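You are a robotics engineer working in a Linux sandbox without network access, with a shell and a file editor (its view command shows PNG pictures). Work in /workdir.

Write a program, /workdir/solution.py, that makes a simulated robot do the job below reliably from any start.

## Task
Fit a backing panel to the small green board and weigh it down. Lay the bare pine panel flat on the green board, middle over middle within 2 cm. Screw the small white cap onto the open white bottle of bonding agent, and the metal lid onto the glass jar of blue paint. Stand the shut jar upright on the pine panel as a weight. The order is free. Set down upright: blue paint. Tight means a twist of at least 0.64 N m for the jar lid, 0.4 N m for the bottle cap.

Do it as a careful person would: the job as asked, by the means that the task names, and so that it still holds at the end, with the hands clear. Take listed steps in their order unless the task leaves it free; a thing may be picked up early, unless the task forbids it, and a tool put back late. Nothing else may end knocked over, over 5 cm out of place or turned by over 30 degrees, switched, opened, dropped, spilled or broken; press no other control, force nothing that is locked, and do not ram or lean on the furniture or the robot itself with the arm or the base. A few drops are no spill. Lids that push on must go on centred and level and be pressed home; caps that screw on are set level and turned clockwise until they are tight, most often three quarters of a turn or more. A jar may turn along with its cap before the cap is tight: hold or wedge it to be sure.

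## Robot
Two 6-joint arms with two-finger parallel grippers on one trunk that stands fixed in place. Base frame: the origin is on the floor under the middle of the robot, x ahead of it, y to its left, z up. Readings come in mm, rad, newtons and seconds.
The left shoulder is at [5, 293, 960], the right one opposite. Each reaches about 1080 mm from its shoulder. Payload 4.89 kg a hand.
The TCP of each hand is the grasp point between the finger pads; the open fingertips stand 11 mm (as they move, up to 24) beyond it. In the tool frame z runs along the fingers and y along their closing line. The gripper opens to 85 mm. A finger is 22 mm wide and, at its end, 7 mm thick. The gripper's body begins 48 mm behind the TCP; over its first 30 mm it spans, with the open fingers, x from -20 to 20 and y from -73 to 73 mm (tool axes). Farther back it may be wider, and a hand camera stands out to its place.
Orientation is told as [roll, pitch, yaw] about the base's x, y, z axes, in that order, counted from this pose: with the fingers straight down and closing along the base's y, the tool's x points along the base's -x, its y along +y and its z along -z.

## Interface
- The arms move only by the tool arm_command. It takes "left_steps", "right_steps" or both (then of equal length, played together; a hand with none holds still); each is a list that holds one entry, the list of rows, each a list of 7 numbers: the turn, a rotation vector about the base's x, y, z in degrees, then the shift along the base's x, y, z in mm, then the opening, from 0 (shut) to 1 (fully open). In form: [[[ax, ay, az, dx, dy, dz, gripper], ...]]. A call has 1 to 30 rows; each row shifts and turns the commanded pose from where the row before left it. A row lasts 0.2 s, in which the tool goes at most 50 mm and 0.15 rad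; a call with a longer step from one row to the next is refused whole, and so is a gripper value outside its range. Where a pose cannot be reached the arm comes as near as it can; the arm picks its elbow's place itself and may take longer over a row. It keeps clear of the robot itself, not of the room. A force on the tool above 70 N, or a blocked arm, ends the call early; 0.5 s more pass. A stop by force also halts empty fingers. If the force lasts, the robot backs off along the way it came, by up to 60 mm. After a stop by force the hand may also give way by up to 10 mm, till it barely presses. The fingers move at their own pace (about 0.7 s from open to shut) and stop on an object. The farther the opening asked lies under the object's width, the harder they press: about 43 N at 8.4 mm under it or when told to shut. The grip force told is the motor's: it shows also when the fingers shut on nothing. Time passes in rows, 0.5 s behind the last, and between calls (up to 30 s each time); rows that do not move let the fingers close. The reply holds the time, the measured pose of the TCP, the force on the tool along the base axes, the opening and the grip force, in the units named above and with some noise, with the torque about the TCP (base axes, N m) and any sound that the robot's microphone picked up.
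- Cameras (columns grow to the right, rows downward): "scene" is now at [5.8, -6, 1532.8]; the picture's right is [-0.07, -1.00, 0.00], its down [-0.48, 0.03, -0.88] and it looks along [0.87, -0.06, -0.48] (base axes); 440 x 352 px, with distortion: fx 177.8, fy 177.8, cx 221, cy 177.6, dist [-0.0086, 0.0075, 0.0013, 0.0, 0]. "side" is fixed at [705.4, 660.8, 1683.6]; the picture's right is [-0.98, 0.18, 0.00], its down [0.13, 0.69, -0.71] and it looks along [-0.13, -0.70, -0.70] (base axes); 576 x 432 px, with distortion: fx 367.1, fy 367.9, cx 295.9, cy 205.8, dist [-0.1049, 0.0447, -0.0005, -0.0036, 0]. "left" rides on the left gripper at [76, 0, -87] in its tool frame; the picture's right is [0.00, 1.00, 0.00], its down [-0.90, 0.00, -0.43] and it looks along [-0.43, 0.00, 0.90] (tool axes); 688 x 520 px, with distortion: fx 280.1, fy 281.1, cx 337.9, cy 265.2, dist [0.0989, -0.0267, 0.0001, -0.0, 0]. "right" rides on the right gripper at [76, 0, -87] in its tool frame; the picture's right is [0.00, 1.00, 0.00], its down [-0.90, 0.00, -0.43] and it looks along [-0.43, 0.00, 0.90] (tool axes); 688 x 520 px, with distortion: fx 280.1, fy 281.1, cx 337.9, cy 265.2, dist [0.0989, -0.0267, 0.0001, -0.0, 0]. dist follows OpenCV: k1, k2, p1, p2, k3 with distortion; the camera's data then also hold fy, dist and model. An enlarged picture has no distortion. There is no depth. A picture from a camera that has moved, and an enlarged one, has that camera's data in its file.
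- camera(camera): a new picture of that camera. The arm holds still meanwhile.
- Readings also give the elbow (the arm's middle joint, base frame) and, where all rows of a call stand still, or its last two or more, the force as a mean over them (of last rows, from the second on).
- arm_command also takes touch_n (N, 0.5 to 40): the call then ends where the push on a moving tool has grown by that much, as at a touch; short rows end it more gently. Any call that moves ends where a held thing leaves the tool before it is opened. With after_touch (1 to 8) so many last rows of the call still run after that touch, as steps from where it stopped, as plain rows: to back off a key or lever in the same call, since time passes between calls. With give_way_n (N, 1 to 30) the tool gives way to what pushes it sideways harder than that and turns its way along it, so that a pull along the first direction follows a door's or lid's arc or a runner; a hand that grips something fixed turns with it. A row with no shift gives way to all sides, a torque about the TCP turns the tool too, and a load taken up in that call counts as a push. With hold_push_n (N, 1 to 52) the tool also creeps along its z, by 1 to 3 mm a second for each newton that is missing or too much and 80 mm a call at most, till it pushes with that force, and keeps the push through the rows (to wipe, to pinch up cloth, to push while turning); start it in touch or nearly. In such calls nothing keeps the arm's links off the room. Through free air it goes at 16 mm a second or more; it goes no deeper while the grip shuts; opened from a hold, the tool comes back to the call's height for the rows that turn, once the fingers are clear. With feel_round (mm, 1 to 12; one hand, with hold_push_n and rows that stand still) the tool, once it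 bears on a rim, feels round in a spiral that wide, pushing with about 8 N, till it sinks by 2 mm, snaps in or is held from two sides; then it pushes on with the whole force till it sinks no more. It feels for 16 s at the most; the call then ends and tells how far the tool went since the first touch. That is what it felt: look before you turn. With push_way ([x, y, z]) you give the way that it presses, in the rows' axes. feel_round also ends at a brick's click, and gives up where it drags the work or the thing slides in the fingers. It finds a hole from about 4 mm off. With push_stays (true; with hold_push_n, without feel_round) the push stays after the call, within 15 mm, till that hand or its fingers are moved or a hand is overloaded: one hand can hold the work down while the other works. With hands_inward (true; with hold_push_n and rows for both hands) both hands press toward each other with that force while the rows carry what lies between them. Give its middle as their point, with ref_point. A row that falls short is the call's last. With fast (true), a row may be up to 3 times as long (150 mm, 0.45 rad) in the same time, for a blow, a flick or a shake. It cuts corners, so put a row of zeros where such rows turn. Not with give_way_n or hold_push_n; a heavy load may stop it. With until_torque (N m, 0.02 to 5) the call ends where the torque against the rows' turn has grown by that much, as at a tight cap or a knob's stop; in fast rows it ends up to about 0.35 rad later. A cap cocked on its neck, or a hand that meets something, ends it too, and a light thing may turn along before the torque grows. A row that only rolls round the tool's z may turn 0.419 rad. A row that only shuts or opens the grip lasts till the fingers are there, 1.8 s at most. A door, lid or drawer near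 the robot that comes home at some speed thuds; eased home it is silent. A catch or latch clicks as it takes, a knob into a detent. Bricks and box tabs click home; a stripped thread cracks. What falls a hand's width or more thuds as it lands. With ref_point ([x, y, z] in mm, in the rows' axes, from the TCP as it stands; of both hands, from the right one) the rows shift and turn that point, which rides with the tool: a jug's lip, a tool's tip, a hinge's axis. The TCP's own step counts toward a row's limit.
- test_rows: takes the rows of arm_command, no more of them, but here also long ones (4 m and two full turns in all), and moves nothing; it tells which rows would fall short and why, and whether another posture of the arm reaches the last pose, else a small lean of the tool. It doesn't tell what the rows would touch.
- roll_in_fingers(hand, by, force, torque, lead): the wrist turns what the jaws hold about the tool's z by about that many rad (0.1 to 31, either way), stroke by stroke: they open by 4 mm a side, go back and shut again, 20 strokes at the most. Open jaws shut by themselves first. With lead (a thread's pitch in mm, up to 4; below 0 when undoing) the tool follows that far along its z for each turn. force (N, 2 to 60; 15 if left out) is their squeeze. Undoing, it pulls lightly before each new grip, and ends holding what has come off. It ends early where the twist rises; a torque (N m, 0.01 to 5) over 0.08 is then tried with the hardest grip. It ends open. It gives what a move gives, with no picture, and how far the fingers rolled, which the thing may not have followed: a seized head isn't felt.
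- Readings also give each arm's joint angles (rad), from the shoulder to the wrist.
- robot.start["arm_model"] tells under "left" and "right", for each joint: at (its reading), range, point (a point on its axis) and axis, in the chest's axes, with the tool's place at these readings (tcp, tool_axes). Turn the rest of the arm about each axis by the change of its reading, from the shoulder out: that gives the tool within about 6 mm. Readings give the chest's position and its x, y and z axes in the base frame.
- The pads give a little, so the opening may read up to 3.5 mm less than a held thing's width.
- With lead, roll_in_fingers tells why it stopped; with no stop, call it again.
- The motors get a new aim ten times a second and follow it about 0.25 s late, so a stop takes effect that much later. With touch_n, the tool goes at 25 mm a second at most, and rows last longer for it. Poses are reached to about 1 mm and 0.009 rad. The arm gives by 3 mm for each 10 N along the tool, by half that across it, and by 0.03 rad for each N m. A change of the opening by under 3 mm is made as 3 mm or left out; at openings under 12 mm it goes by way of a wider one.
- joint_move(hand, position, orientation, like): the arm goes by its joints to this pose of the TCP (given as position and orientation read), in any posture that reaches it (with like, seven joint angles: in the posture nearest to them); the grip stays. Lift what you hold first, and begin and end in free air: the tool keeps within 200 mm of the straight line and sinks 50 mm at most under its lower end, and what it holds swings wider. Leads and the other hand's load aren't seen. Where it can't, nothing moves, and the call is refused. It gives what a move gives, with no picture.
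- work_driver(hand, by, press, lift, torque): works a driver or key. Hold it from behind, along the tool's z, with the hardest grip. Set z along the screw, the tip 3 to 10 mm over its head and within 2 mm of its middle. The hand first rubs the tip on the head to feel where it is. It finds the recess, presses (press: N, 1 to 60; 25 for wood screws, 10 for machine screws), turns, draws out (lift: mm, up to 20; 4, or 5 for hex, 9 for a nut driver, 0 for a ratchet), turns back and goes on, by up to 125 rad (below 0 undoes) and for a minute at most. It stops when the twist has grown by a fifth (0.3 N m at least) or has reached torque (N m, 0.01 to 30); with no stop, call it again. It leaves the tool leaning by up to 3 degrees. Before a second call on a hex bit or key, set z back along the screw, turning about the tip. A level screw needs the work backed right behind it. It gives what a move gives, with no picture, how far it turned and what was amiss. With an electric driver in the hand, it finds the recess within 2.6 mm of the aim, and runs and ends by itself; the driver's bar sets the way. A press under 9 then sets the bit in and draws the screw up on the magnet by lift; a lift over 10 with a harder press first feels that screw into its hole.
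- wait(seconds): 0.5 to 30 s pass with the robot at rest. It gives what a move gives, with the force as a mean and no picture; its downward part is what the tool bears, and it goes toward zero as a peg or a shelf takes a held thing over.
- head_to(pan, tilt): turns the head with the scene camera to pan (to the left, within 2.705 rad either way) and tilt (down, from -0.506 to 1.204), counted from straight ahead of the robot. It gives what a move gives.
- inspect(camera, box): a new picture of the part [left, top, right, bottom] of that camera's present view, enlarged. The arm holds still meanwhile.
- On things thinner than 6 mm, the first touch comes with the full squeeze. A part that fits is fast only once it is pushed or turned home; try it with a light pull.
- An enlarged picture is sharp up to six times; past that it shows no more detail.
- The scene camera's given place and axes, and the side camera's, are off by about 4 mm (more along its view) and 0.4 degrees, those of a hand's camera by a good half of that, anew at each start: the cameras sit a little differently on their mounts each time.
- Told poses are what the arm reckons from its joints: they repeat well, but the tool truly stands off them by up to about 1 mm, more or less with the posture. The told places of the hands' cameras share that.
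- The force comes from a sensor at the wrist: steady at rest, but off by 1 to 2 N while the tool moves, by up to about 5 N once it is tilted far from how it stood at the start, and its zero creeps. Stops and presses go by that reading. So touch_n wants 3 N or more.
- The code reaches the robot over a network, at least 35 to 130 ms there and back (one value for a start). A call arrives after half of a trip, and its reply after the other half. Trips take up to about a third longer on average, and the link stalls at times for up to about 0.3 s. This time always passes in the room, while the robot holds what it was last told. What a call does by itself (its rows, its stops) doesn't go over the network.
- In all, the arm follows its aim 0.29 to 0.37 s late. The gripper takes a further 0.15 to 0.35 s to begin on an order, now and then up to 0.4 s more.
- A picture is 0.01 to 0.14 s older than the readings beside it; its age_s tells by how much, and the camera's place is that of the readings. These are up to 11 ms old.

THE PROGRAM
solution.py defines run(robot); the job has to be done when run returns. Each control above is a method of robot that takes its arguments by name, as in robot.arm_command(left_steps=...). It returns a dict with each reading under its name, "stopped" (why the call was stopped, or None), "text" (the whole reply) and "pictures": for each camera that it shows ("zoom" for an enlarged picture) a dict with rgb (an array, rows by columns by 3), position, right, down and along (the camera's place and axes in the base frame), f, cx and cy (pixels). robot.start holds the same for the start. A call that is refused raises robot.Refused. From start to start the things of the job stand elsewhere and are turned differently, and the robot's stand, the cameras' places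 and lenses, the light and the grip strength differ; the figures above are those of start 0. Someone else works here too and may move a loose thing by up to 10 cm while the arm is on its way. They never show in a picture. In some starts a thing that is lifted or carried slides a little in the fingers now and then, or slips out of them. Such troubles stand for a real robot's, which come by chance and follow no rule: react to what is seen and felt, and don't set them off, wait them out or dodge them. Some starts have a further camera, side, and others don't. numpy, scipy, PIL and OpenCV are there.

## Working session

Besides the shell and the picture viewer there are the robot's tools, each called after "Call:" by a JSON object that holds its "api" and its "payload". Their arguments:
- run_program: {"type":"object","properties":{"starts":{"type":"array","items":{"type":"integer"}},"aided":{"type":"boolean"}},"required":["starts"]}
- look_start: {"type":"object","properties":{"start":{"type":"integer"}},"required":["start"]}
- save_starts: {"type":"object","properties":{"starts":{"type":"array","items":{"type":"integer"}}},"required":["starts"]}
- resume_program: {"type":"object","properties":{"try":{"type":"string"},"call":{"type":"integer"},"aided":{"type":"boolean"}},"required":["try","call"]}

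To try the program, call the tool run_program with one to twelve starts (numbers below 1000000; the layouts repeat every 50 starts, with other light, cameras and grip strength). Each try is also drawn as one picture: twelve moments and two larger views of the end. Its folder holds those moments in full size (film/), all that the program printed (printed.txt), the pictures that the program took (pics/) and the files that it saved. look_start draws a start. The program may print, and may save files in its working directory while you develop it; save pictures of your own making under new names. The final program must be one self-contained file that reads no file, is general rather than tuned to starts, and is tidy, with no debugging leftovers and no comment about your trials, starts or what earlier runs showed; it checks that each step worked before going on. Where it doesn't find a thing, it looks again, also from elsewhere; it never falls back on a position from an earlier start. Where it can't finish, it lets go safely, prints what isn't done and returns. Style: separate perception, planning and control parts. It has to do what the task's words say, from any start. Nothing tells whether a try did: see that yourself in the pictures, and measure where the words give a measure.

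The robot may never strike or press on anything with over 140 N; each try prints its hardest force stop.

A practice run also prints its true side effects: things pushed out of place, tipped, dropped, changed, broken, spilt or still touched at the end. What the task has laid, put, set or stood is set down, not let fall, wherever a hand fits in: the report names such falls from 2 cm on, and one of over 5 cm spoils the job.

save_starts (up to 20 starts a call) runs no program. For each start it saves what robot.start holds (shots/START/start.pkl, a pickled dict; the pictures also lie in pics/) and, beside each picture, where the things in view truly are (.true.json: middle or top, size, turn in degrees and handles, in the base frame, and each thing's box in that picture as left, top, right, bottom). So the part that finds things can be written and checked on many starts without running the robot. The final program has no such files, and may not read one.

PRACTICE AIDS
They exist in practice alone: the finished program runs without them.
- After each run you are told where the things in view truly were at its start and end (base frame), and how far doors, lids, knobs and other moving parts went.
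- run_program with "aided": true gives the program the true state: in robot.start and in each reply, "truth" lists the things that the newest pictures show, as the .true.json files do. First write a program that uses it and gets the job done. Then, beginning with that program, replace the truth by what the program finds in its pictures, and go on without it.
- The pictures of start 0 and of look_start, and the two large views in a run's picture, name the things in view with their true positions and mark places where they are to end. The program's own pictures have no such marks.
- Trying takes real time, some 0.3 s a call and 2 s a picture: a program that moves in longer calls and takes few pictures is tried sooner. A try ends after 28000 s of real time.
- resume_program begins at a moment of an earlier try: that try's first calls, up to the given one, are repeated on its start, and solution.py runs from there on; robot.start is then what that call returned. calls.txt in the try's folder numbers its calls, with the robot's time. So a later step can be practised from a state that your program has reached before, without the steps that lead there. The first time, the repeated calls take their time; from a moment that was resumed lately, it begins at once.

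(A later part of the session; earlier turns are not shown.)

```bash
cd /workdir; cat src/21_calib.py src/22_find.py src/23_room.py
```

```text
# ======================================================================================================
# Perception: the counter's grain gives its height, the cameras' errors and the places where it is bare
# ======================================================================================================

GRAIN_GRID = Grid(1.5)
WORKTOP_HEIGHT = 910.0


def grain(view, level):
    """The fine pattern of the picture, laid out on a level plane, and where the view shows that plane."""
    pixels = view.project(GRAIN_GRID.points(level))
    grey = view.sample(view.light, pixels)
    seen = cv2.erode(view.sees(pixels).astype(np.uint8), np.ones((7, 7))) > 0
    return np.clip(blur(grey, 0.8) - blur(grey, 2.5), -0.04, 0.04) * seen, seen


def grain_matches(views, level):
    """Lines of sight to the same patches of counter: (first view, second view, sights in each)."""
    half, search = 18, 12
    laid = [grain(view, level) for view in views]
    rows, columns = GRAIN_GRID.shape
    matches = []
    for a, b in itertools.combinations(range(len(views)), 2):
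        shared = cv2.erode((laid[a][1] & laid[b][1]).astype(np.uint8), np.ones((2 * half, 2 * half)))
        wide = np.pad(laid[b][0], search)
        pairs = []
        for i, j in itertools.product(range(half, rows - half, 30), range(half, columns - half, 30)):
            if not shared[i, j]:
                continue
            fit = cv2.matchTemplate(wide[i - half:i + half + 2 * search, j - half:j + half + 2 * search],
                                    laid[a][0][i - half:i + half, j - half:j + half], cv2.TM_CCOEFF_NORMED)
            di, dj = np.unravel_index(fit.argmax(), fit.shape)
            if fit[di, dj] > 0.45 and 0 < di < 2 * search and 0 < dj < 2 * search:
                shift = np.array([di + peak_offset(*fit[di - 1:di + 2, dj]), dj + peak_offset(*fit[di, dj - 1:dj + 2])])
                here = GRAIN_GRID.xy[i, j]
                pairs.append([[*here, level], [*(here + (shift - search) * GRAIN_GRID.cell), level]])
        if len(pairs) >= 4:
            pairs = np.array(pairs)
            matches.append((views[a], views[b],
                            views[a].camera.to_local(pairs[:, 0]), views[b].camera.to_local(pairs[:, 1])))
    return matches


def pad_edges(view):
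    """Points and tangents of the finger pads' edges that stand dark against the scene."""
    tip = finger_reach(view.opening)
    points, tangents = [], []
    for y in (view.opening / 2, -view.opening / 2):
        points += [(x, y, tip) for x in np.linspace(-8, 7, 8)] + [(-11, y, tip - z) for z in np.linspace(4, 33, 12)]
        tangents += [(1, 0, 0)] * 8 + [(0, 0, 1)] * 12
    return view.tool.to_base(points), np.array(tangents) @ view.tool.axes.T


def calibrate(views, lenses):
    """Set the lenses so that all views agree on the counter and on their own fingers; return the counter's level."""
    matches = grain_matches(views, WORKTOP_HEIGHT)
    if sum(len(match[2]) for match in matches) < 60:
        raise Trouble("the cameras' pictures do not agree on the counter")
    pads = [pad_edges(view) for view in views]

    def errors(values):
        for lens, own in zip(lenses, values[1:].reshape(-1, 6)):
            lens.error = own / [1, 1, 1, 500, 500, 500]
        level = WORKTOP_HEIGHT + values[0]
        on_counter = [(a.on_level(sight_a, level) - b.on_level(sight_b, level))[:, :2].ravel() / 1.5
                      for a, b, sight_a, sight_b in matches]
        on_pads = [((view.project(points) - found) * normals).sum(1) * (contrast > 0.15) / 0.3
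                   for view, (points, _), (found, normals, contrast) in zip(views, pads, marks)]
        return np.concatenate(on_counter + on_pads + [values[1:] / 2])

    values = np.zeros(1 + 6 * len(lenses))
    for reach in (14, 5, 2.5):
        marks = [view.nearest_edges(*pad, reach) for view, pad in zip(views, pads)]
        values = optimize.least_squares(errors, values, loss="soft_l1").x
        errors(values)
    level = WORKTOP_HEIGHT + values[0]
    for lens in lenses:
        hues = [view.sample(view.hue, view.project(view.on_level(sights, level)))
                for a, b, *both in matches for view, sights in zip((a, b), both) if view.lens is lens]
        lens.tint = np.median(np.concatenate(hues), 0)
    return level


# ======================================================================================================
# Perception: finding things, first roughly by their colour, then exactly by their edges
# ======================================================================================================

SEARCH_GRID = Grid(3.0)
SURE = 0.44     # the least support by edges at which a thing counts as seen


def likeness(view, hue, spread):
    return np.exp(-0.5 * (((view.hue - view.lens.tint - hue) / spread) ** 2).sum(2)).astype(np.float32)


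def whiteness(view):
    around = cv2.medianBlur(cv2.resize((view.light * 40).astype(np.uint8), None, fx=0.125, fy=0.125), 21)
    brighter = view.light - cv2.resize(around, view.light.shape[::-1]) / np.float32(40)
    return ramp(brighter, 0.05, 0.4) * likeness(view, (-0.015, 0.03), 0.08)


def smoothness(view):
    detail = blur(np.abs(blur(view.light, 0.7) - blur(view.light, 2.0)), 1.5)
    return ramp(detail / np.median(detail[view.clear > 0]), 0.8, 0.35) * likeness(view, (0, -0.04), 0.08)


def bottle_colours(view):
    label = np.maximum(likeness(view, (-0.04, 0.06), 0.03), likeness(view, (-0.17, 0.06), 0.05))
    return 0.7 * label + 0.3 * whiteness(view)


# For each thing: what tells it from its surroundings, and the heights at which to look for that.
CUES = {
    PANEL: (lambda view: likeness(view, (0.15, -0.30), 0.08), (19,)),
    BOARD: (lambda view: likeness(view, (-0.13, -0.21), 0.06), (19,)),
    JAR: (lambda view: likeness(view, (-0.32, 0.17), 0.12), (5, 35, 65)),
    SHUT_JAR: (smoothness, (106,)),
    BOTTLE: (bottle_colours, (5, 50, 95)),
    SHUT_BOTTLE: (bottle_colours, (5, 50, 95)),
    CAP: (whiteness, (16,)),
    LID: (smoothness, (15,)),
    FAN: (whiteness, (10,)),
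}


def outline_distances(shape, yaw):
    """Distances from the shape's outline on a patch of the search grid around it."""
    span = np.arange(-int(shape.radius / 3) - 5, int(shape.radius / 3) + 6) * SEARCH_GRID.cell
    return Thing(shape, np.zeros(3), yaw).beside(np.stack(np.meshgrid(span, span, 0.0, indexing="ij"), -1)[:, :, 0])


class Sight:
    """Some views, and the solids that may hide things in them."""

    def __init__(self, views, solids=()):
        self.views, self.solids = list(views), list(solids)

    def cue_maps(self, cue, heights):
        """For each view and height: the cue on the search grid, and where it shows past hands and solids."""
        for view in self.views:
            values, shown = cue(view), view.clear.copy()
            for solid in self.solids:
                cv2.fillConvexPoly(shown, cv2.convexHull(view.project(solid.skin()).astype(np.int32)), 0.0)
            shown = cv2.erode(shown, np.ones((5, 5)))
            for height in heights:
                pixels = view.project(SEARCH_GRID.points(height))
                yield view.sample(values, pixels), view.sample(shown, pixels) > 0.99

    def rough_places(self, shape, foot):
        """The places where the shape's cue best fills its outline and not its surroundings: (score, thing)."""
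        cue, heights = CUES[shape]
        values, shows = map(np.array, zip(*self.cue_maps(cue, foot + np.array(heights))))
        mean, seen = (values * shows).sum(0) / np.maximum(shows.sum(0), 1), shows.any(0).astype(float)

        def average(stencil):
            kernel = stencil / stencil.sum()
            return cv2.filter2D(mean, -1, kernel) / np.maximum(cv2.filter2D(seen, -1, kernel), 0.6)

        distances = [outline_distances(shape, yaw) for yaw in shape.yaws]
        scores = np.array([average(gap < -2) - average((gap > 2) & (gap < 14)) for gap in distances])
        best = scores.max(0)
        peaks = np.argwhere((best == ndimage.maximum_filter(best, 9)) & (best > 0.12))
        return [(best[i, j], Thing(shape, np.append(SEARCH_GRID.xy[i, j], foot), shape.yaws[scores[:, i, j].argmax()]))
                for i, j in peaks]

    def edges(self, thing):
        """For each view, the thing's edge points that it shows: (view, points, tangents)."""
        for view in self.views:
            eye = view.camera.at
            points, tangents = thing.edges(eye)
            seen = view.sees(view.project(points))
            way = points + (eye - points) * np.linspace(0.02, 0.6, 20)[:, None, None]
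            for solid in self.solids:
                seen &= solid.distance(way).min(0) > -2
            if seen.sum() >= 8:
                yield view, points[seen], tangents[seen]

    def snap(self, thing, span):
        """Slide the thing on its level, by span at the most, to where its edges best meet those of the pictures."""
        steps = np.linspace(-span, span, 25)
        shifts = np.stack(np.meshgrid(steps, steps, 0.0), -1).reshape(-1, 3)
        best = (0.0, thing)
        for spin in np.radians([-4, -2, 0, 2, 4]) if isinstance(thing.shape, Board) else [0.0]:
            trial = replace(thing, yaw=thing.yaw + spin)
            score = np.zeros(len(shifts))
            for view, points, tangents in self.edges(trial):
                normals = view.across(points, tangents)[1]
                score += view.runs_along(view.project(points + shifts[:, None]), normals).sum(1)
            if score.max() > best[0]:
                best = (score.max(), replace(trial, at=trial.at + shifts[score.argmax()]))
        return best[1]

    def fit(self, thing, may_rise):
        """Least-squares fit of the thing's place and turn to the nearest edges in the pictures."""
        def moved(step):
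            spin = step[3] / 80 * isinstance(thing.shape, Board)
            return Thing(thing.shape, thing.at + step[:3] * [1, 1, may_rise], wrap(thing.yaw + spin, math.pi))

        def errors(step):
            pose = moved(step).pose
            across = [((view.project(pose.to_base(points)) - found) * normals).sum(1) * ramp(contrast, 0.05, 0.2) / 0.5
                      for view, points, found, normals, contrast in marks]
            return np.concatenate(across + [step / [5, 5, 3, 5]])

        step = np.zeros(4)
        for reach in (3.5, 2.0):
            marks = [(view, moved(step).pose.to_local(points), *view.nearest_edges(points, tangents, reach))
                     for view, points, tangents in self.edges(moved(step))]
            step = optimize.least_squares(errors, step, loss="soft_l1").x
        return moved(step)

    def support(self, thing):
        """How well the pictures show the thing's edges where it is held to be: about 0 by chance, 1 at best."""
        shown = [view.runs_along(*view.across(points, tangents)) for view, points, tangents in self.edges(thing)]
        wanted = 0.5 * len(thing.edges(self.views[0].camera.at)[0])
        return sum(map(np.sum, shown)) / max(sum(map(len, shown)), wanted)

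    def track(self, thing, span=12.0, rises=(0.0,)):
        """The thing as it shows near its expected place, and its support."""
        snapped = max((self.snap(replace(thing, at=thing.at + UP * rise), span) for rise in rises), key=self.support)
        fitted = self.fit(snapped, may_rise=len(rises) > 1)
        return fitted, self.support(fitted)

    def refine(self, thing):
        """A thing that is held where it stood, and so is hardly off, as it shows; unchanged if it shows badly."""
        return self.best([self.fit(thing, may_rise=False)]) or thing

    def slid(self, thing):
        """A carried thing as it shows, if it has clearly slid in the fingers; else unchanged."""
        found, support = self.track(thing, 6.0, rises=(-4, -2, 0, 2, 4))
        return found if support > SURE and norm(found.at - thing.at) > 3 else thing

    def search(self, shape, feet, rises=(0.0,)):
        """The shape where it shows best, standing at one of these heights, or None where nothing is like it."""
        rough = [place for foot in feet for place in self.rough_places(shape, foot)]
        rough.sort(key=lambda place: -place[0])
        tracked = [(*self.track(thing, rises=rises), colour)
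                   for colour, thing in rough[:7] if colour > 0.5 * rough[0][0]]
        found = [(support + 0.5 * colour, thing) for thing, support, colour in tracked if support > SURE]
        return max(found, key=lambda each: each[0])[1] if found else None

    def best(self, things):
        """The candidate that shows best, or None where none shows well enough."""
        best = max(filter(None, things), key=self.support, default=None)
        return best if best and self.support(best) > SURE else None

    def locate(self, thing):
        """The thing near its expected place, or elsewhere on the same level if it shows better there, or None."""
        return self.best([self.track(thing)[0], self.search(thing.shape, [thing.at[2]])])

    def board_under(self, panel, level):
        """The board that the panel lies on, by how much of its green top shows; with none, it is right underneath."""
        green, shows = map(np.array, zip(*self.cue_maps(CUES[BOARD][0], [level + BOARD.height])))
        evidence = ((green * shows).max(0) - 0.3) * shows.any(0)
        spins = np.radians(np.arange(-90, 90, 3))
        scores = np.array([cv2.filter2D(evidence, -1, 1.0 * (outline_distances(BOARD, panel.yaw + spin) < 0))
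                           - 20 * abs(spin) for spin in spins])
        scores -= 0.5 * np.linalg.norm(SEARCH_GRID.xy - panel.at[:2], axis=2)
        k, i, j = np.unravel_index(scores.argmax(), scores.shape)
        return Thing(BOARD, np.append(SEARCH_GRID.xy[i, j], level), wrap(panel.yaw + spins[k], math.pi))


def find_thing(views, level, shape, expected, others):
    """A thing on the counter, on one of the others, or where it is expected; None where it does not show."""
    sight, panel = Sight(views, others.values()), others.get(PANEL.name)
    if shape is BOARD and panel and abs(panel.at[2] - level - BOARD.height) < 5:
        return sight.board_under(panel, level)
    feet = {PANEL: (0, BOARD.height, 75), SHUT_JAR: (0, BOARD.height + PANEL.height)}.get(shape, (0,))
    rises = (-6, -3, 0, 3, 6) if shape is PANEL else (0,)
    thing = sight.best([sight.search(shape, level + np.array(feet), rises),
                        expected and sight.track(replace(expected, shape=shape), rises=rises)[0]])
    if thing is None and shape in CLOSURE.values():
        tops = [Thing(shape, other.at + UP * (other.shape.height - 9 * isinstance(other.shape, Round)))
                for other in others.values()
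                if isinstance(other.shape, Board) or CLOSURE.get(other.shape.name) is shape]
        thing = Sight(views).best([Sight(views).track(top, span=20, rises=(-3, 0, 4, 9))[0] for top in tops]
                                  + [sight.search(shape, [top.at[2]]) for top in tops])
    return thing


def find_things(views, level, shapes, expected):
    """The things of these shapes that the views show, by name. Tall ones come first, as they hide parts of others."""
    things = {}
    for shape in shapes:
        thing = find_thing(views, level, shape, expected.get(shape.name), things)
        if thing:
            things[shape.name] = thing
    return things


# ======================================================================================================
# Perception: the counter's front edge and whatever else stands on the counter
# ======================================================================================================

ROOM_GRID = Grid(5.0)


def covered_counter(views, level, things):
    """For each view a map of the counter: -1 where it shows bare, 1 where something unknown covers it, else 0."""
    laid = [grain(view, level) for view in views]
    for view, (_, seen) in zip(views, laid):
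        hidden = np.zeros(GRAIN_GRID.shape, np.uint8)
        for thing in things:
            shadow = view.on_level(view.camera.to_local(thing.skin()), level)
            cells = (shadow[:, 1::-1] - GRAIN_GRID.LOW[::-1]) / GRAIN_GRID.cell
            cv2.fillConvexPoly(hidden, cv2.convexHull(cells.astype(np.int32)), 1)
        seen &= cv2.dilate(hidden, np.ones((15, 15))) == 0
    power = [blur(fine * fine, 5) + 0.003 ** 2 for fine, _ in laid]
    agreement = np.full((len(views), *GRAIN_GRID.shape), -np.inf, np.float32)
    for a, b in itertools.combinations(range(len(views)), 2):
        alike = blur(laid[a][0] * laid[b][0], 5) / np.sqrt(power[a] * power[b])
        alike[~(laid[a][1] & laid[b][1])] = -np.inf
        agreement[[a, b]] = np.maximum(agreement[[a, b]], alike)
    bare = [cv2.morphologyEx((own > 0.5).astype(np.uint8), cv2.MORPH_OPEN, np.ones((15, 15))) > 0 for own in agreement]
    return np.where(bare, -1, np.isfinite(agreement)).astype(np.int8)


def front_edge(cover):
    """The x at which the bare counter begins."""
    share = (cover < 0).any(0)[:, 200:-200].mean(1)
    return GRAIN_GRID.xy[np.argmax(share > 0.4), 0, 0]


def clutter_heights(views, cover, level, edge):
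    """How high each cell may be filled: space counts as empty once bare counter is seen through it."""
    heights = np.zeros(ROOM_GRID.shape)
    filled = ROOM_GRID.xy[..., 0] > edge + 25
    for height in np.arange(5, 200, 10):
        points = ROOM_GRID.points(level + height)
        votes = np.array([own[GRAIN_GRID.index(view.on_level(view.camera.to_local(points), level))]
                          for view, own in zip(views, cover)])
        filled &= (votes >= 0).all(0) & ((votes > 0).sum(0) >= 2)
        heights[filled] = height + 5
    return ndimage.grey_closing(ndimage.grey_opening(heights, size=(4, 4)), size=(5, 5))
```

```bash
cd /workdir; cat src/30_scene.py; sed -n 1,200p src/31_steps.py
```

```text
# ======================================================================================================
# Planning: the scene and clear motions through it
# ======================================================================================================

CABINET_SETBACK, CABINET_RISE = 240.0, 480.0    # the wall cabinet's lower front edge, from that of the counter
ROOMY = 25.0
OVER_COUNTER, OVER_THINGS = 12.0, 19.0          # how high things are carried
EASY_STRETCH = 800.0                            # how far from its base an arm takes its wrist in any posture
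# For a way through free air: the height to rise to first, and the height and greatest x at which to pass.
DETOURS = ((0, 0, math.inf), (200, 0, math.inf), (0, 230, 700), (170, 230, 700), (200, 280, 640), (170, 190, 580),
           (200, 250, 520), (280, 0, math.inf))
HOME = {hand: tool_pose([400, 430 * SIDE[hand], 1230]) for hand in HANDS}


@dataclass(frozen=True)
class Scene:
    """The counter, its clutter (heights, distances to it) and fixtures, the things by name and the arms by hand."""
    level: float
    edge: float
    clutter: np.ndarray
    to_clutter: np.ndarray
    fixtures: tuple
    things: dict
    arms: dict

    def __getitem__(self, shape):
        if shape.name not in self.things:
            raise NoWay(f"the {shape.name} is not to be seen")
        return self.things[shape.name]

    def with_thing(self, thing):
        return replace(self, things={**self.things, thing.shape.name: thing})

    def without(self, *shapes):
        names = [shape.name for shape in shapes]
        return replace(self, things={name: thing for name, thing in self.things.items() if name not in names})

    def with_arm(self, arm):
        return replace(self, arms={**self.arms, arm.hand: arm})

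    def raised_panel(self):
        panel = self.things.get(PANEL.name)
        return panel if panel and panel.at[2] > self.level + BOARD.height + 6 else None

    def clutter_gaps(self, points):
        layer = np.clip((points[..., 2] - self.level) // 10, 0, self.to_clutter.shape[2] - 1).astype(int)
        return self.to_clutter[(*ROOM_GRID.index(points), layer)]

    def others(self, thing):
        return list(self.without(thing.shape).things.values())

    def room_for(self, thing):
        """The least gap between a thing and all else on the counter."""
        skin = thing.skin()
        gaps = [min(other.distance(skin).min(), thing.distance(other.skin()).min()) for other in self.others(thing)]
        return min([self.clutter_gaps(skin).min(), *gaps])

    def arm_gap(self, hand, pose, opening):
        """The least room around an arm with its tool at this pose, ROOMY at the most; below 0 if it can't be there.

        The clutter's bulk is overrated, so it only ever makes a pose tight."""
        angles = arm_angles(hand, pose)
        if angles is None:
            return -99.0
        middles, radii = arm_balls(hand, angles)
        points = np.concatenate([pose.to_base(hand_points(opening)), middles])
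        radii = np.concatenate([np.zeros(len(points) - len(radii)), radii])
        if (box_distance(self.edge - points[:, 0], points[:, 2] - self.level) < radii + 1).any():
            return -99.0
        near_arms = [arm for arm in self.arms.values() if arm.hand != hand and norm(arm.tool.at - pose.at) < 500]
        gaps = [solid.distance(points) for solid in [*self.fixtures, *self.things.values(), *near_arms]]
        gaps.append(box_distance(self.edge + CABINET_SETBACK - points[:, 0], self.level + CABINET_RISE - points[:, 2]))
        gaps.append(np.maximum(self.clutter_gaps(points), radii) + 5)
        return min(ROOMY, np.min(gaps - radii))

    def path_gap(self, hand, poses, opening):
        if not arm_follows(hand, poses):
            return -99.0
        return min(self.arm_gap(hand, pose, opening) for pose in poses)

    def relief(self, *arms):
        """How high a carried thing has to pass over each cell, with the hands of these arms in the way too."""
        ground, hands = ROOM_GRID.points(self.level), np.zeros(ROOM_GRID.shape)
        for arm in arms:
            points = arm.tool.to_base(hand_points(arm.opening))
            points = points[points[:, 0] > ROOM_GRID.LOW[0]]
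            np.maximum.at(hands, ROOM_GRID.index(points), points[:, 2] - self.level)
        heights = np.maximum(ndimage.grey_dilation(self.clutter, size=(5, 5)),
                             ndimage.grey_dilation(hands, size=(9, 9)))
        for solid in self.things.values():
            heights = np.maximum(heights, (solid.top - self.level) * (solid.beside(ground) < 9))
        return heights


def make_scene(level, things, fixtures, edge, clutter):
    """The scene with the arms at home; a block stands in for what a raised panel hides under itself."""
    filled = clutter[..., None] > np.arange(0, 300, 10)
    filled[-1, 0, 0] = True
    to_clutter = ndimage.distance_transform_edt(~filled, sampling=(ROOM_GRID.cell, ROOM_GRID.cell, 10))
    arms = {hand: Arm(hand, HOME[hand], OPEN) for hand in HANDS}
    scene = Scene(level, edge, clutter, to_clutter, fixtures, things, arms)
    if panel := scene.raised_panel():
        stand = Board("stand", 80.0, 80.0, panel.at[2] - level)
        return scene.with_thing(Thing(stand, np.append(panel.at[:2], level), panel.yaw))
    return scene


def arm_follows(hand, poses):
    """Whether the arm reaches all of these poses without a joint having to swing round."""
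    angles = [arm_angles(hand, pose) for pose in poses]
    return all(each is not None for each in angles) and np.abs(np.diff(angles, axis=0)).max(initial=0) < 1.0


def line(start, goal, step=30.0, swing=0.12):
    """Poses along the straight way, from the start to the goal."""
    distance, angle = start.gap(goal)
    count = max(math.ceil(distance / step), math.ceil(angle / swing - 1e-6))
    return [start.toward(goal, k / count) for k in range(count)] + [goal]


def smooth_path(poses, step):
    """The same way in steps of this length at the most, gathering speed at its start and losing it at its end."""
    along = np.cumsum([0.0] + [distance + 200 * angle + 1e-6 for distance, angle in map(Pose.gap, poses, poses[1:])])
    speeds = np.arange(1, math.ceil(along[-1] / step) + 5)
    speeds = np.minimum(np.minimum(speeds, speeds[::-1]), 5)
    places = np.interp(np.cumsum(speeds) / speeds.sum() * along[-1], along, np.arange(len(poses)))
    return poses[:1] + [poses[int(k)].toward(poses[math.ceil(k)], k % 1) for k in places]


def joint_line(hand, start, goal):
    """Poses along which all joints turn evenly from the start to the goal."""
    first, last = arm_angles(hand, start, spare=0.0), arm_angles(hand, goal, spare=0.0)
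    if first is None or last is None:
        return line(start, goal)
    for count in itertools.count(max(1, math.ceil(np.abs(last - first).max() / 0.13)), 2):
        poses = [arm_chain(hand, angles)[1] for angles in np.linspace(first, last, count + 1)]
        if all(distance < 42 and angle < 0.135 for distance, angle in map(Pose.gap, poses, poses[1:])):
            return poses


def plan_transit(scene, hand, start, goal, opening):
    """A way through free air and its least gap: direct if that is roomy, else higher and clear of the wall cabinet."""
    def way_out(pose, back, inward, rise, height, front):
        out = (pose.at - ARM_BASE * mirror(hand)) * [1, 1, 0]
        risen = pose + (-back * pose.axes[:, 2] - inward * out / norm(out))
        risen += UP * max(0.0, scene.level + rise - risen.at[2])
        gate = Pose(np.array([min(risen.at[0], front), risen.at[1], max(risen.at[2], scene.level + height)]), pose.axes)
        return line(pose, risen)[:-1] + line(risen, gate)[:-1] + [gate]

    wanted = min(20.0, scene.arm_gap(hand, start, opening), scene.arm_gap(hand, goal, opening)) - 1
    ways = []
    for (back, inward), detour in itertools.product(((0, 0), (70, 0), (0, 90)), DETOURS):
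        out, into = way_out(start, back, inward, *detour), way_out(goal, back, inward, *detour)
        poses = out[:-1] + joint_line(hand, out[-1], into[-1]) + into[-2::-1]
        ways.append((min(scene.arm_gap(hand, pose, opening) for pose in poses[1:]), poses))
        if ways[-1][0] >= wanted:
            break
    return max(ways, key=lambda way: way[0])


def needed_lift(relief, level, body, places):
    """How far a body (points, as it stands) has to be lifted to pass at each of some places (shifts from there)."""
    body = body[body[:, 2] < level + relief.max()]
    under = relief[ROOM_GRID.index(body[:, :2] + places[..., None, :2])]
    return np.where(under > 0, level + under - body[:, 2], 0).max(-1, initial=0)


def plan_route(scene, hand, pose, thing, goal):
    """Shifts that take a hand with a thing to a goal: low, round other things, and over them only where it must."""
    grid, start = Grid(10.0), thing.at
    body = np.concatenate([thing.skin(), pose.to_base(hand_points(thing.shape.pinch[0]))])
    relief = scene.relief(scene.arms[OTHER[hand]])
    lifts = np.array([needed_lift(relief, scene.level, body, row - start[:2]) for row in grid.xy])
    cost = 1 + np.minimum(lifts, 1) * 6 + lifts / 3
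    cost += 0.5 * blur(cost, 1.2)
    cost[grid.xy[..., 0] < min(scene.edge + thing.shape.radius + 10, start[0] - 10, goal[0] - 10)] = 1e4
    wrist = pose.to_base([0, 0, -WRIST_TO_TCP]) - ARM_BASE * mirror(hand)
    stretch = np.linalg.norm(grid.xy + (wrist - start)[:2], axis=2)
    cost[stretch > max(EASY_STRETCH, stretch[grid.index(start)], stretch[grid.index(goal)]) + 5] = 1e4
    way = grid.xy[tuple(np.array(cheapest_way(cost, grid.index(start), grid.index(goal))).T)]
    way = ndimage.gaussian_filter1d(np.vstack([start[:2], way[1:-1], goal[:2]]), 1.2, axis=0, mode="nearest")
    places = np.vstack([start[:2], way[1:-1], goal[:2]]) - start[:2]
    heights = np.maximum(needed_lift(relief, scene.level, body, places), 0)
    heights[-1] = max(heights[-1], goal[2] - start[2])
    return np.column_stack([places, eased(np.where(heights > 0, heights + OVER_THINGS, OVER_COUNTER))])


def eased(heights):
    """Heights along a way, raised so that each rise comes early and none is steep."""
    heights = ndimage.maximum_filter1d(heights, 3)
    steps = np.arange(len(heights))
    return (heights - 15 * np.abs(steps[:, None] - steps)).max(1)


def cheapest_way(cost, start, goal):
    start, goal = tuple(map(int, start)), tuple(map(int, goal))
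    before, queue = {}, [(0.0, start, None)]
    while goal not in before:
        total, cell, previous = heapq.heappop(queue)
        if cell not in before:
            before[cell] = previous
            for di, dj in itertools.product((-1, 0, 1), repeat=2):
                i, j = cell[0] + di, cell[1] + dj
                if 0 <= i < cost.shape[0] and 0 <= j < cost.shape[1] and (i, j) not in before:
                    heapq.heappush(queue, (total + cost[i, j] * math.hypot(di, dj), (i, j), cell))
    way = [goal]
    while way[-1] != start:
        way.append(before[way[-1]])
    return way[::-1]


# ======================================================================================================
# Planning: grips, places and carries for the steps of the job
# ======================================================================================================

LAYING, TIDYING = "lay the panel on the green board", "put the bottle back"
HOLDER, TURNER = "right", "left"
TIGHT_GAP = 4.0         # the least room that a planned pose must have
ROLL_END = 2.75         # how far the last joint turns either way in a stroke
PINCH_TURN = rad(52)    # how far from left and right of each other the hands can stand at the panel
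OVER_BOARD = 60.0       # how high the panel waits while the hands look at the board under it
VARIETY = np.random.default_rng(0)


@dataclass(frozen=True)
class Grip:
    """A hand's pose on a thing, the width it shuts on, and the shift from there to where it waits and looks.

    Where its own camera is too low to judge the distance, the other hand looks instead, from the lookout."""
    hand: str
    pose: Pose
    width: float
    back: np.ndarray
    lookout: Pose = None

    @property
    def opening(self):
        return min(OPEN, self.width + 28)

    @property
    def gentle(self):
        """An opening that holds the thing, yet does not flick it away should it slip."""
        return self.width - 4.5

    def __add__(self, shift):
        return replace(self, pose=self.pose + shift)

    def gap(self, scene):
        return scene.path_gap(self.hand, [self.pose + self.back * share for share in (0, 0.3, 0.6, 1)], self.opening)


@dataclass(frozen=True)
class Carry:
    thing: Thing
    grip: Grip
    goal: np.ndarray
    onto: Thing = None


@dataclass(frozen=True)
class Shutting:
    container: Thing
    closure: Thing
    hold: Grip


@dataclass(frozen=True)
class Pinching:
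    """The panel is wider than the jaws, so the hands' open fingertips bear on its long sides or on its ends.

    It goes onto the board, this far askew, or only as far as a stopover."""
    by_ends: bool
    leans: dict
    skew: float = 0.0
    stopover: Thing = None

    @property
    def opening(self):
        return 55.0 if self.by_ends else OPEN

    def frame(self, panel):
        """The pose under the panel's middle whose y axis points to the left hand."""
        return replace(panel, yaw=wrap(panel.yaw + self.by_ends * math.pi / 2, math.pi)).pose

    def panel(self, frame):
        return Thing(PANEL, frame.at, wrap(turn_vector(frame.axes)[2] - self.by_ends * math.pi / 2, math.pi))

    def laid_on(self, board):
        return Thing(PANEL, board.at + UP * BOARD.height, board.yaw + self.skew)

    def goals(self, frame, gap=0.0):
        """The hands' poses with their fingertips this far from the panel."""
        span = (PANEL.length if self.by_ends else PANEL.width) / 2 + gap
        return {hand: frame.carrying(pushing_pose([0, SIDE[hand] * span, 0], -SIDE[hand] * math.pi / 2, lean,
                                                  self.opening)) for hand, lean in self.leans.items()}

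    def gap(self, scene, panel):
        """The least room for the hands as they come down to the panel."""
        around = replace(scene.without(PANEL, BOARD), arms={})
        return min(around.arm_gap(hand, pose + UP * rise, self.opening)
                   for hand, pose in self.goals(self.frame(panel), 8).items() for rise in (0, 30, 60, 90))

    def passes(self, scene, frames):
        return all(arm_follows(hand, [self.goals(frame)[hand] for frame in frames]) for hand in HANDS)


@dataclass(frozen=True)
class Tipping:
    """One hand takes the end of the panel that juts out from its stand, by the faces, with the camera to one side.

    On its way it tips the panel to a slope, stands the far end on the board and lets the near end sink on a finger."""
    hand: str
    camera_side: int
    source: Thing
    slope: float
    yaw: float
    depth: float = 35.0
    opening = PANEL.height

    @property
    def grip(self):
        pose = self.goals(self.source.pose)[self.hand]
        lookout = tool_pose(self.source.at + [0, -SIDE[self.hand] * 60, 170])
        return Grip(self.hand, pose, PANEL.height, -70 * pose.axes[:, 2], lookout)

    def frame(self, panel):
        """The pose under the middle of the panel, were it let down, whose x axis points away from the hand."""
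        return panel.pose

    def panel(self, frame):
        slope = self.slope * min(1.0, norm((frame.at - self.source.at)[:2]) / 200)
        middle = frame.to_base(PANEL.length / 2 * np.array([1 - math.cos(slope), 0, math.sin(slope)]))
        return Thing(PANEL, middle, turn_vector(frame.axes)[2], slope)

    def laid_on(self, board):
        """The far end has to stand on the board, so the panel lies a little short."""
        yaw = self.yaw + wrap(board.yaw - self.yaw, math.pi)
        return Thing(PANEL, board.at + UP * BOARD.height - 11 * heading(yaw), yaw)

    def goals(self, frame, gap=0.0):
        place = [self.depth - gap - PANEL.length / 2 - finger_reach(PANEL.height), 0, PANEL.height / 2]
        axes = np.array([[0, 0, 1], [self.camera_side, 0, 0], [0, self.camera_side, 0]])
        return {self.hand: self.panel(frame).pose.carrying(Pose(np.array(place), axes))}

    def way_down(self, frame):
        """The opened hand's poses as it lets the near end sink till the finger is just over the board and draws out."""
        tool, first = self.goals(frame)[self.hand], self.panel(frame).slope - rad(5)
        sink = tool.to_base(hand_points(self.grip.opening))[:, 2].min() - frame.at[2] - 3
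        slopes = np.linspace(first, math.asin(math.sin(first) - sink / PANEL.length), 20)
        ends = frame.to_base([[-PANEL.length * math.cos(slope), 0, PANEL.length * math.sin(slope)] for slope in slopes])
        poses = [tool + (end - ends[0]) for end in ends]
        return poses + line(poses[-1], poses[-1] + frame.axes[:, 0] * -34, 2.5)[1:]

    def gap(self, scene, panel):
        poses = self.way_down(panel.pose)
        poses = poses[::5] + line(poses[-1], poses[-1] + poses[-1].axes[:, 2] * -70)
        return scene.without(PANEL, BOARD).path_gap(self.hand, poses, self.grip.opening)

    def passes(self, scene, frames):
        poses = [self.goals(frame)[self.hand] for frame in frames]
        return scene.without(PANEL).path_gap(self.hand, poses, self.opening) > 2


@dataclass(frozen=True)
class Nudge:
    """Open fingertips come down at one pose beside the panel and push it to another, where it is flush."""
    hand: str
    beside: Pose
    flush: Pose
    opening = 55.0


def pushing_pose(place, yaw, lean, opening):
    """The tool, with the front edges of its open fingertips on the side of a panel whose foot is at this place."""
    tips = tool_pose(place + UP * 12, yaw, lean)
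    return tips + tips.axes @ [11, 0, -finger_reach(opening)]


def top_grip(hand, thing, yaw, lean, camera_ahead):
    """A grip on a thing from above, with the pads' lowest corner at the low end of the part that it is carried by."""
    width, low = thing.shape.pinch
    pose = tool_pose(thing.at + UP * (low + 9 * math.cos(lean) + 11 * math.sin(lean)), yaw, lean)
    axes = pose.axes * ([-1, -1, 1] if camera_ahead else 1)
    return Grip(hand, Pose(pose.at - axes[:, 2] * (finger_reach(width) - 9), axes), width, -70 * axes[:, 2])


def side_grip(thing, yaw):
    """A low grip on a container's body from the front; the camera hangs down beyond the counter's edge."""
    pose = tool_pose(thing.at + UP * 44 - heading(yaw) * 3, yaw, rad(78))
    lookout = turner_pose(thing.at + UP * (thing.shape.height + 85), 0.0)
    return Grip(HOLDER, pose, 2 * thing.shape.radius, -80 * heading(yaw), lookout)


def best_first(rated):
    """The choices of (gap, cost, choice) that have room, best first; chance settles near ties, so retries differ."""
    merits = [(gap - cost + VARIETY.uniform(0, 1.5), choice) for gap, cost, choice in rated if gap >= TIGHT_GAP]
    return [choice for _, choice in sorted(merits, key=lambda each: -each[0])]


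def top_grips(scene, thing, goal, hands, leans, roll=0.0):
    """The grips that have room both where a thing stands and where it goes, best with the last joint near roll."""
    scene, rated = scene.without(thing.shape), []
    for hand, lean, yaw, camera_ahead in itertools.product(hands, leans, range(-180, 180, 15), (False, True)):
        grip = top_grip(hand, thing, rad(yaw), rad(lean), camera_ahead)
        there = grip + (goal - thing.at)
        if (lean or not camera_ahead) and arm_follows(hand, line(grip.pose, there.pose, 150)):
            angles = arm_angles(hand, grip.pose)
            strain = 0.5 * abs(angles[5] - roll) + 2 * abs(angles[4] - math.pi / 2) + 8 * max(0.0, 0.8 - angles[2])
            rated.append((min(grip.gap(scene), there.gap(scene)), lean / 15 + 5 * camera_ahead + strain, grip))
    return best_first(rated)
```

```bash
cd /workdir; sed -n 200,460p src/31_steps.py; cat src/40_arms.py
```

```text
def carry_route(scene, hand, pose, thing, goal):
    """Shifts of a hand that carry a thing from where it is to just above a goal, or None."""
    scene, width = scene.without(thing.shape), thing.shape.pinch[0]
    shifts = plan_route(scene, hand, pose, thing, goal)
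    return shifts if scene.path_gap(hand, [pose + shift for shift in shifts[::3]], width) > 2 else None


def lowest_carry(scene, thing, goal, grips):
    """The first of these grips with which a thing can be carried low to a goal, or else the least high."""
    best = None
    for grip in grips[:8]:
        shifts = carry_route(scene, grip.hand, grip.pose, thing, goal)
        if shifts is not None:
            excess = shifts[:, 2].max() - max(0.0, goal[2] - thing.at[2])
            if excess < 35:
                return Carry(thing, grip, goal)
            if best is None or excess < best[0] - 10:
                best = (excess, grip)
    if best is None:
        raise NoWay(f"no way to carry the {thing.shape.name}")
    return Carry(thing, best[1], goal)


def plan_carry(scene, thing, goal):
    return lowest_carry(scene, thing, goal, top_grips(scene, thing, goal, HANDS, [0, 15, 30, 45]))


def plan_fetching(scene, closure, container):
    """The turning hand's carry of a cap or lid to above the neck, level and with room to turn clockwise."""
    goal = container.at + UP * (container.shape.height + 16)
    around = scene.without(*(other.shape for other in scene.others(closure) if other.bears(closure)))
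    return lowest_carry(scene, closure, goal, top_grips(around, closure, goal, [TURNER], [0], ROLL_END))


def turner_pose(place, roll):
    """The turning hand, fingers down at a place, with its last joint at this angle."""
    angles = arm_angles(TURNER, tool_pose(place), spare=-1.0)
    if angles is None:
        raise NoWay("the turning hand does not reach the container")
    return tool_pose(place, roll - angles[5])


def plan_hold(scene, container, closure):
    """The holding grip that leaves most room for itself and for the hand that turns: (gap, grip)."""
    borne = [other.shape for other in scene.others(container) if container.bears(other)]
    scene = scene.without(container.shape, *borne)
    seated = container.at + UP * (container.shape.height - 9 + finger_reach(closure.pinch[0]))
    rated = []
    for yaw in (0, 10, 20, 30) if container.at[0] < scene.edge + 80 else ():
        grip = side_grip(container, rad(yaw))
        gap = grip.gap(scene)
        if gap >= TIGHT_GAP and arm_follows(TURNER, [grip.lookout]):
            sweep = [turner_pose(seated, roll) for roll in np.linspace(-2.8, 2.8, 9)]
            gap = min(gap, scene.without(closure).path_gap(TURNER, sweep, min(OPEN, closure.pinch[0] + 12)))
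            rated.append((gap, abs(yaw - 12) / 5, (gap, grip)))
    for choice in best_first(rated):
        return choice
    raise NoWay(f"no room to hold the {container.shape.name}")


def plan_shutting(scene, shape, closure):
    """Shut a container where it stands if it can be held there, else first carry it to the counter's front edge.

    A cap or lid beyond the turning hand's reach is first brought nearer."""
    container, lying = scene[shape], scene[closure].at
    if not arm_follows(TURNER, [tool_pose(lying + UP * 90)]):
        inward = (ARM_BASE * mirror(TURNER) - lying) * [1, 1, 0]
        return plan_carry_near(scene, closure, lying + inward * 90 / norm(inward))

    def shutting(there):
        _, hold = plan_hold(scene, there, closure)
        plan_fetching(scene.with_thing(there).with_arm(Arm(HOLDER, hold.pose, hold.width)), scene[closure], there)
        return Shutting(there, scene[closure], hold)

    with suppress(NoWay):
        return shutting(container)
    rated = []
    for y in np.arange(-240, 241, 15.0):
        there = replace(container, at=np.array([scene.edge + 69, y, scene.level]))
        room, distance = min(scene.room_for(there), 50), norm(there.at - container.at)
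        if room > 12 and distance > 25:
            with suppress(NoWay):
                rated.append((plan_hold(scene, there, closure)[0], distance / 100 - room / 5, there))
    for there in best_first(rated)[:5]:
        with suppress(NoWay):
            shutting(there)
            return plan_carry(scene, container, there.at)
    raise NoWay(f"no place to shut the {shape.name}")


def plan_standing(scene):
    return replace(plan_carry(scene, scene[JAR], scene[PANEL].at + UP * PANEL.height), onto=scene[PANEL])


def plan_carry_near(scene, shape, place):
    """Carry a thing to a place, or as near to that as there is room."""
    thing = scene[shape]
    goals = [place] + [place + 25 * heading(rad(angle)) for angle in range(0, 360, 60)]
    rated = [(min(scene.room_for(replace(thing, at=goal)), 30), norm(goal - place) / 5, goal) for goal in goals]
    for goal in best_first(rated)[:4]:
        with suppress(NoWay):
            return plan_carry(scene, thing, goal)
    raise NoWay(f"no way to put the {shape.name} where it belongs")


def plan_parking(scene, thing, wanted):
    """A roomy place for a thing that is in the way, such that the wanted step can be planned."""
    places = [np.array([x, y, scene.level])
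              for x in np.arange(scene.edge + 90, 900, 30) for y in np.arange(-240, 241, 30)]
    rated = [(min(scene.room_for(replace(thing, at=place)), 90), norm(place - thing.at) / 20, place)
             for place in places]
    tried = [thing.at]
    for place in best_first(rated):
        if min(norm(place - other) for other in tried) > 70 and len(tried) < 7:
            tried.append(place)
            with suppress(NoWay):
                wanted(scene.with_thing(replace(thing, at=place)))
                return plan_carry(scene, thing, place)
    raise NoWay(f"no place to put the {thing.shape.name} aside")


def panel_route(scene, laying, start, goal, above):
    """The frames of a straight way from the start to this far above the goal, low over what lies between."""
    relief = scene.without(PANEL).relief()
    way = line(*(frame + UP * (scene.level - frame.at[2]) for frame in (start, goal)), 15.0)
    lifts = []
    for frame in way:
        hands = [tool.to_base(hand_points(laying.opening)) for tool in laying.goals(frame).values()]
        body = np.concatenate([laying.panel(frame).skin(), *hands])
        lifts.append(needed_lift(relief, scene.level, body, np.zeros(2)))
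    lifts = np.array(lifts) + 15
    lifts[0] = max(lifts[0], start.at[2] - scene.level + 15)
    lifts[-1] = max(lifts[-1], goal.at[2] - scene.level + above)
    return [start] + [frame + UP * lift for frame, lift in zip(way, eased(lifts))]


def route_to(scene, laying, start, panel):
    """The frames from the start to where the panel waits above its place, or None if the hands can't lay it there."""
    route = panel_route(scene, laying, start, laying.frame(panel), OVER_BOARD)
    return route if laying.gap(scene, panel) >= 2 and laying.passes(scene, route) else None


def plan_pinch(scene, start, goal):
    """The edges and the hands' outward leans with which the panel can go from one place to the other, or None."""
    def roomy_leans(by_ends, hand):
        return best_first([(min(Pinching(by_ends, {hand: rad(lean)}).gap(scene, panel) for panel in (start, goal)),
                            abs(lean - 24) / 2, rad(lean)) for lean in (12, 20, 28, 36)])

    for by_ends in (False, True):
        if all(abs(wrap(panel.yaw + by_ends * math.pi / 2, math.pi)) < PINCH_TURN for panel in (start, goal)):
            for leans in itertools.product(*(roomy_leans(by_ends, hand) for hand in HANDS)):
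                laying = Pinching(by_ends, dict(zip(HANDS, leans)))
                if route_to(scene, laying, laying.frame(start), goal):
                    return laying
    return None


def plan_tipping(scene, panel, board):
    """The way in which one hand can take the panel from its stand and lay it, or None."""
    rated = []
    for hand, camera_side, slope, about in itertools.product(HANDS, (1, -1), (39, 46), (0, math.pi)):
        laying = Tipping(hand, camera_side, panel, rad(slope), board.yaw + about)
        gap = min(laying.grip.gap(scene.without(PANEL)), laying.gap(scene, laying.laid_on(board)))
        rated.append((gap, slope / 2, laying))
    return next((laying for laying in best_first(rated) if route_to(scene, laying, panel.pose, laying.laid_on(board))),
                None)


def plan_nudge(scene, panel, board):
    """A push on the side of the panel that juts out most over the board, or None."""
    offset = board.pose.to_local(panel.at)[:2]
    axis = np.abs(offset).argmax()
    outward = board.pose.axes[:, axis] * np.sign(offset[axis])
    flush = panel.at + outward * ((BOARD.length, BOARD.width)[axis] / 2 - abs(offset[axis]))
    back = outward * (((panel.skin() - flush) @ outward).max() + 8)
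    rated = []
    for hand, lean, flip in itertools.product(HANDS, (0, 20), (1, -1)):
        pose = pushing_pose(flush, math.atan2(-outward[1], -outward[0]), rad(lean), Nudge.opening)
        pose = Pose(pose.at, pose.axes * [flip, flip, 1])
        poses = line(pose, pose + back) + line(pose + back, pose + (back + UP * 90))
        gap = scene.without(PANEL, BOARD).path_gap(hand, poses, Nudge.opening)
        rated.append((gap, -2 * flip - lean / 10, Nudge(hand, pose + back, pose)))
    return next(iter(best_first(rated)), None)


def stopovers(scene):
    """Places between the arms where the panel can lie at a slant, to be taken anew by its other edges."""
    places = itertools.product(np.arange(scene.edge + 105, 830, 30), np.arange(-90, 121, 30))
    panels = [Thing(PANEL, np.array([x, y, scene.level]), rad(yaw)) for x, y in places for yaw in (-45, 45)]
    return best_first([(min(scene.room_for(panel), 70) - 30, norm(panel.at[:2] - [scene.edge, 0]) / 20, panel)
                       for panel in panels])


def plan_pinches(scene, panel, goal):
    """The pinch that takes the panel to a goal, or the first of two that do, or None."""
    if laying := plan_pinch(scene, panel, goal):
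        return laying
    for stopover in stopovers(scene)[:10]:
        if plan_pinch(scene, stopover, goal) and (laying := plan_pinch(scene, panel, stopover)):
            return replace(laying, stopover=stopover)
    return None


def plan_laying(scene, on_stand, failures):
    """Lay the panel in line with the board, with both hands or else with one, and failing that a little askew.

    One hand can take it only from its stand, so it may first have to go back there, if the stand still shows."""
    panel, board = scene[PANEL], scene[BOARD]
    goal = Thing(PANEL, board.at + UP * BOARD.height, board.yaw)
    loose = [thing for thing in scene.things.values() if isinstance(thing.shape, Round)]
    if any(lower.bears(other) for lower in (panel, board) for other in loose):
        raise NoWay("something stands on the panel or on the board")
    if laying := plan_pinches(scene, panel, goal) or board.bears(panel) and plan_nudge(scene, panel, board):
        return laying
    if not failures and plan_pinches(scene.without(*(thing.shape for thing in loose)), panel, goal):
        raise NoWay("other things leave no room to take the panel between the hands")
    if laying := plan_tipping(scene, panel, board):
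        return laying
    if on_stand and scene.clutter_gaps(on_stand.at - UP * 20) == 0 and plan_tipping(scene, on_stand, board):
        if laying := plan_pinches(scene, panel, on_stand):
            return replace(laying, stopover=laying.stopover or on_stand)
    for skew in sorted(np.radians(np.arange(-75, 91, 15)), key=abs) if failures > 1 else ():
        askew = replace(goal, yaw=goal.yaw + skew)
        if scene.without(BOARD).room_for(askew) > 0 and (laying := plan_pinch(scene, panel, askew)):
            return replace(laying, skew=skew)
    raise NoWay("no room to take and lay the panel")


def plan_next(scene, planners):
    """The first of the named steps that has room or, if none has, a carry that makes room for one: (name, plan)."""
    reasons = []
    for name, planner in planners.items():
        try:
            return name, planner(scene)
        except NoWay as reason:
            reasons.append(str(reason))
    loose = [thing for thing in scene.things.values()
             if isinstance(thing.shape, Round) and (thing.at[2] < scene.level + 10 or LAYING in planners)]
    for count, (name, planner) in itertools.product((1, 2), planners.items()):
        for first, *later in itertools.permutations(loose, count):
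            shapes = [thing.shape for thing in later]
            with suppress(NoWay):
                planner(scene.without(first.shape, *shapes))
                return name, plan_parking(scene, first, lambda then: planner(then.without(*shapes)))
    raise NoWay("; ".join(reasons))


# ======================================================================================================
# Control: the arms and their cameras
# ======================================================================================================

STILL = np.zeros(6)
ROWS_PER_CALL = 30


def steps_along(poses):
    """The turn (degrees) and shift from each pose to the next."""
    return [np.concatenate([np.degrees(turn_vector(b.axes @ a.axes.T)), b.at - a.at]) for a, b in zip(poses, poses[1:])]


def twist(degrees):
    """A step that turns about the vertical; clockwise is below zero."""
    return np.array([0, 0, degrees, 0, 0, 0])


class Arms:
    """Moves both arms and keeps their latest readings."""

    def __init__(self, robot):
        self.robot, self.reading = robot, robot.start
        self.asked = dict.fromkeys(HANDS, OPEN)
        self.lenses = {hand: Lens() for hand in HANDS}

    def read(self, hand, name):
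        return np.array(self.reading[f"{hand}_{name}"], float)

    def pose(self, hand):
        axes = Rotation.from_euler("xyz", self.read(hand, "orientation")).as_matrix() @ FINGERS_DOWN
        return Pose(self.read(hand, "position"), axes)

    def opening(self, hand):
        return float(self.read(hand, "opening"))

    def view(self, hand):
        return View(self.robot.camera(camera=hand)["pictures"][hand], self.opening(hand), self.lenses[hand])

    def play(self, steps, **options):
        """Play each hand's steps together; return why the robot stopped them early, or None."""
        count = max(map(len, steps.values()))
        rows = {hand: [[*map(float, step), self.asked[hand] / OPEN] for step in own + [STILL] * (count - len(own))]
                for hand, own in steps.items()}
        for first in range(0, count, ROWS_PER_CALL):
            part = {f"{hand}_steps": [own[first:first + ROWS_PER_CALL]] for hand, own in rows.items()}
            try:
                self.reading = self.robot.arm_command(**part, **options)
            except self.robot.Refused as refusal:
                raise Trouble(f"a motion was refused: {refusal}") from refusal
            if self.reading["stopped"]:
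                break
        return self.reading["stopped"]

    def follow(self, paths, **options):
        """Take each hand along its poses, the first of which is where it is."""
        stopped = self.play({hand: steps_along(poses) + [STILL] for hand, poses in paths.items()}, **options)
        if stopped:
            raise Trouble(stopped)
        if any(self.pose(hand).gap(poses[-1])[0] > 10 for hand, poses in paths.items()):
            raise Trouble("an arm fell short of its aim")

    def move(self, goals, step=30.0, **options):
        """Take each hand straight to its goal."""
        self.follow({hand: line(self.pose(hand), goal, step) for hand, goal in goals.items()}, **options)

    def settle(self, goals):
        """Take each hand straight to a near goal, and make up for what it misses by."""
        for _ in range(3):
            misses = [self.pose(hand).gap(goal) for hand, goal in goals.items()]
            if all(distance < 0.8 and angle < 0.01 for distance, angle in misses):
                break
            self.move(goals, 10.0)

    def approach(self, goals):
        """Go slowly to goals that lie close to things; a touch on the way is trouble."""
        self.move(goals, 5.0, touch_n=8)
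        self.settle(goals)

    def feel_along(self, hands, shift):
        """Shift the hands gently until they meet resistance; return whether they did."""
        count = math.ceil(norm(shift) / 1.25)
        return bool(self.play(dict.fromkeys(hands, [np.append(np.zeros(3), shift / count)] * count), touch_n=4))

    def rest(self):
        """Stand still for a moment, so that the forces are read as means."""
        self.reading = self.robot.wait(seconds=0.5)

    def undo_thread(self, hand):
        try:
            self.reading = self.robot.roll_in_fingers(hand=hand, by=-12, force=40, lead=-3)
        except self.robot.Refused as refusal:
            raise Trouble(f"unscrewing was refused: {refusal}") from refusal

    def set_opening(self, hand, opening):
        self.asked[hand] = opening
        self.play({hand: [STILL]})

    def holds(self, hand, width):
        return width - 6 < self.opening(hand) < width + 3 and self.read(hand, "grip_force") > 8
```

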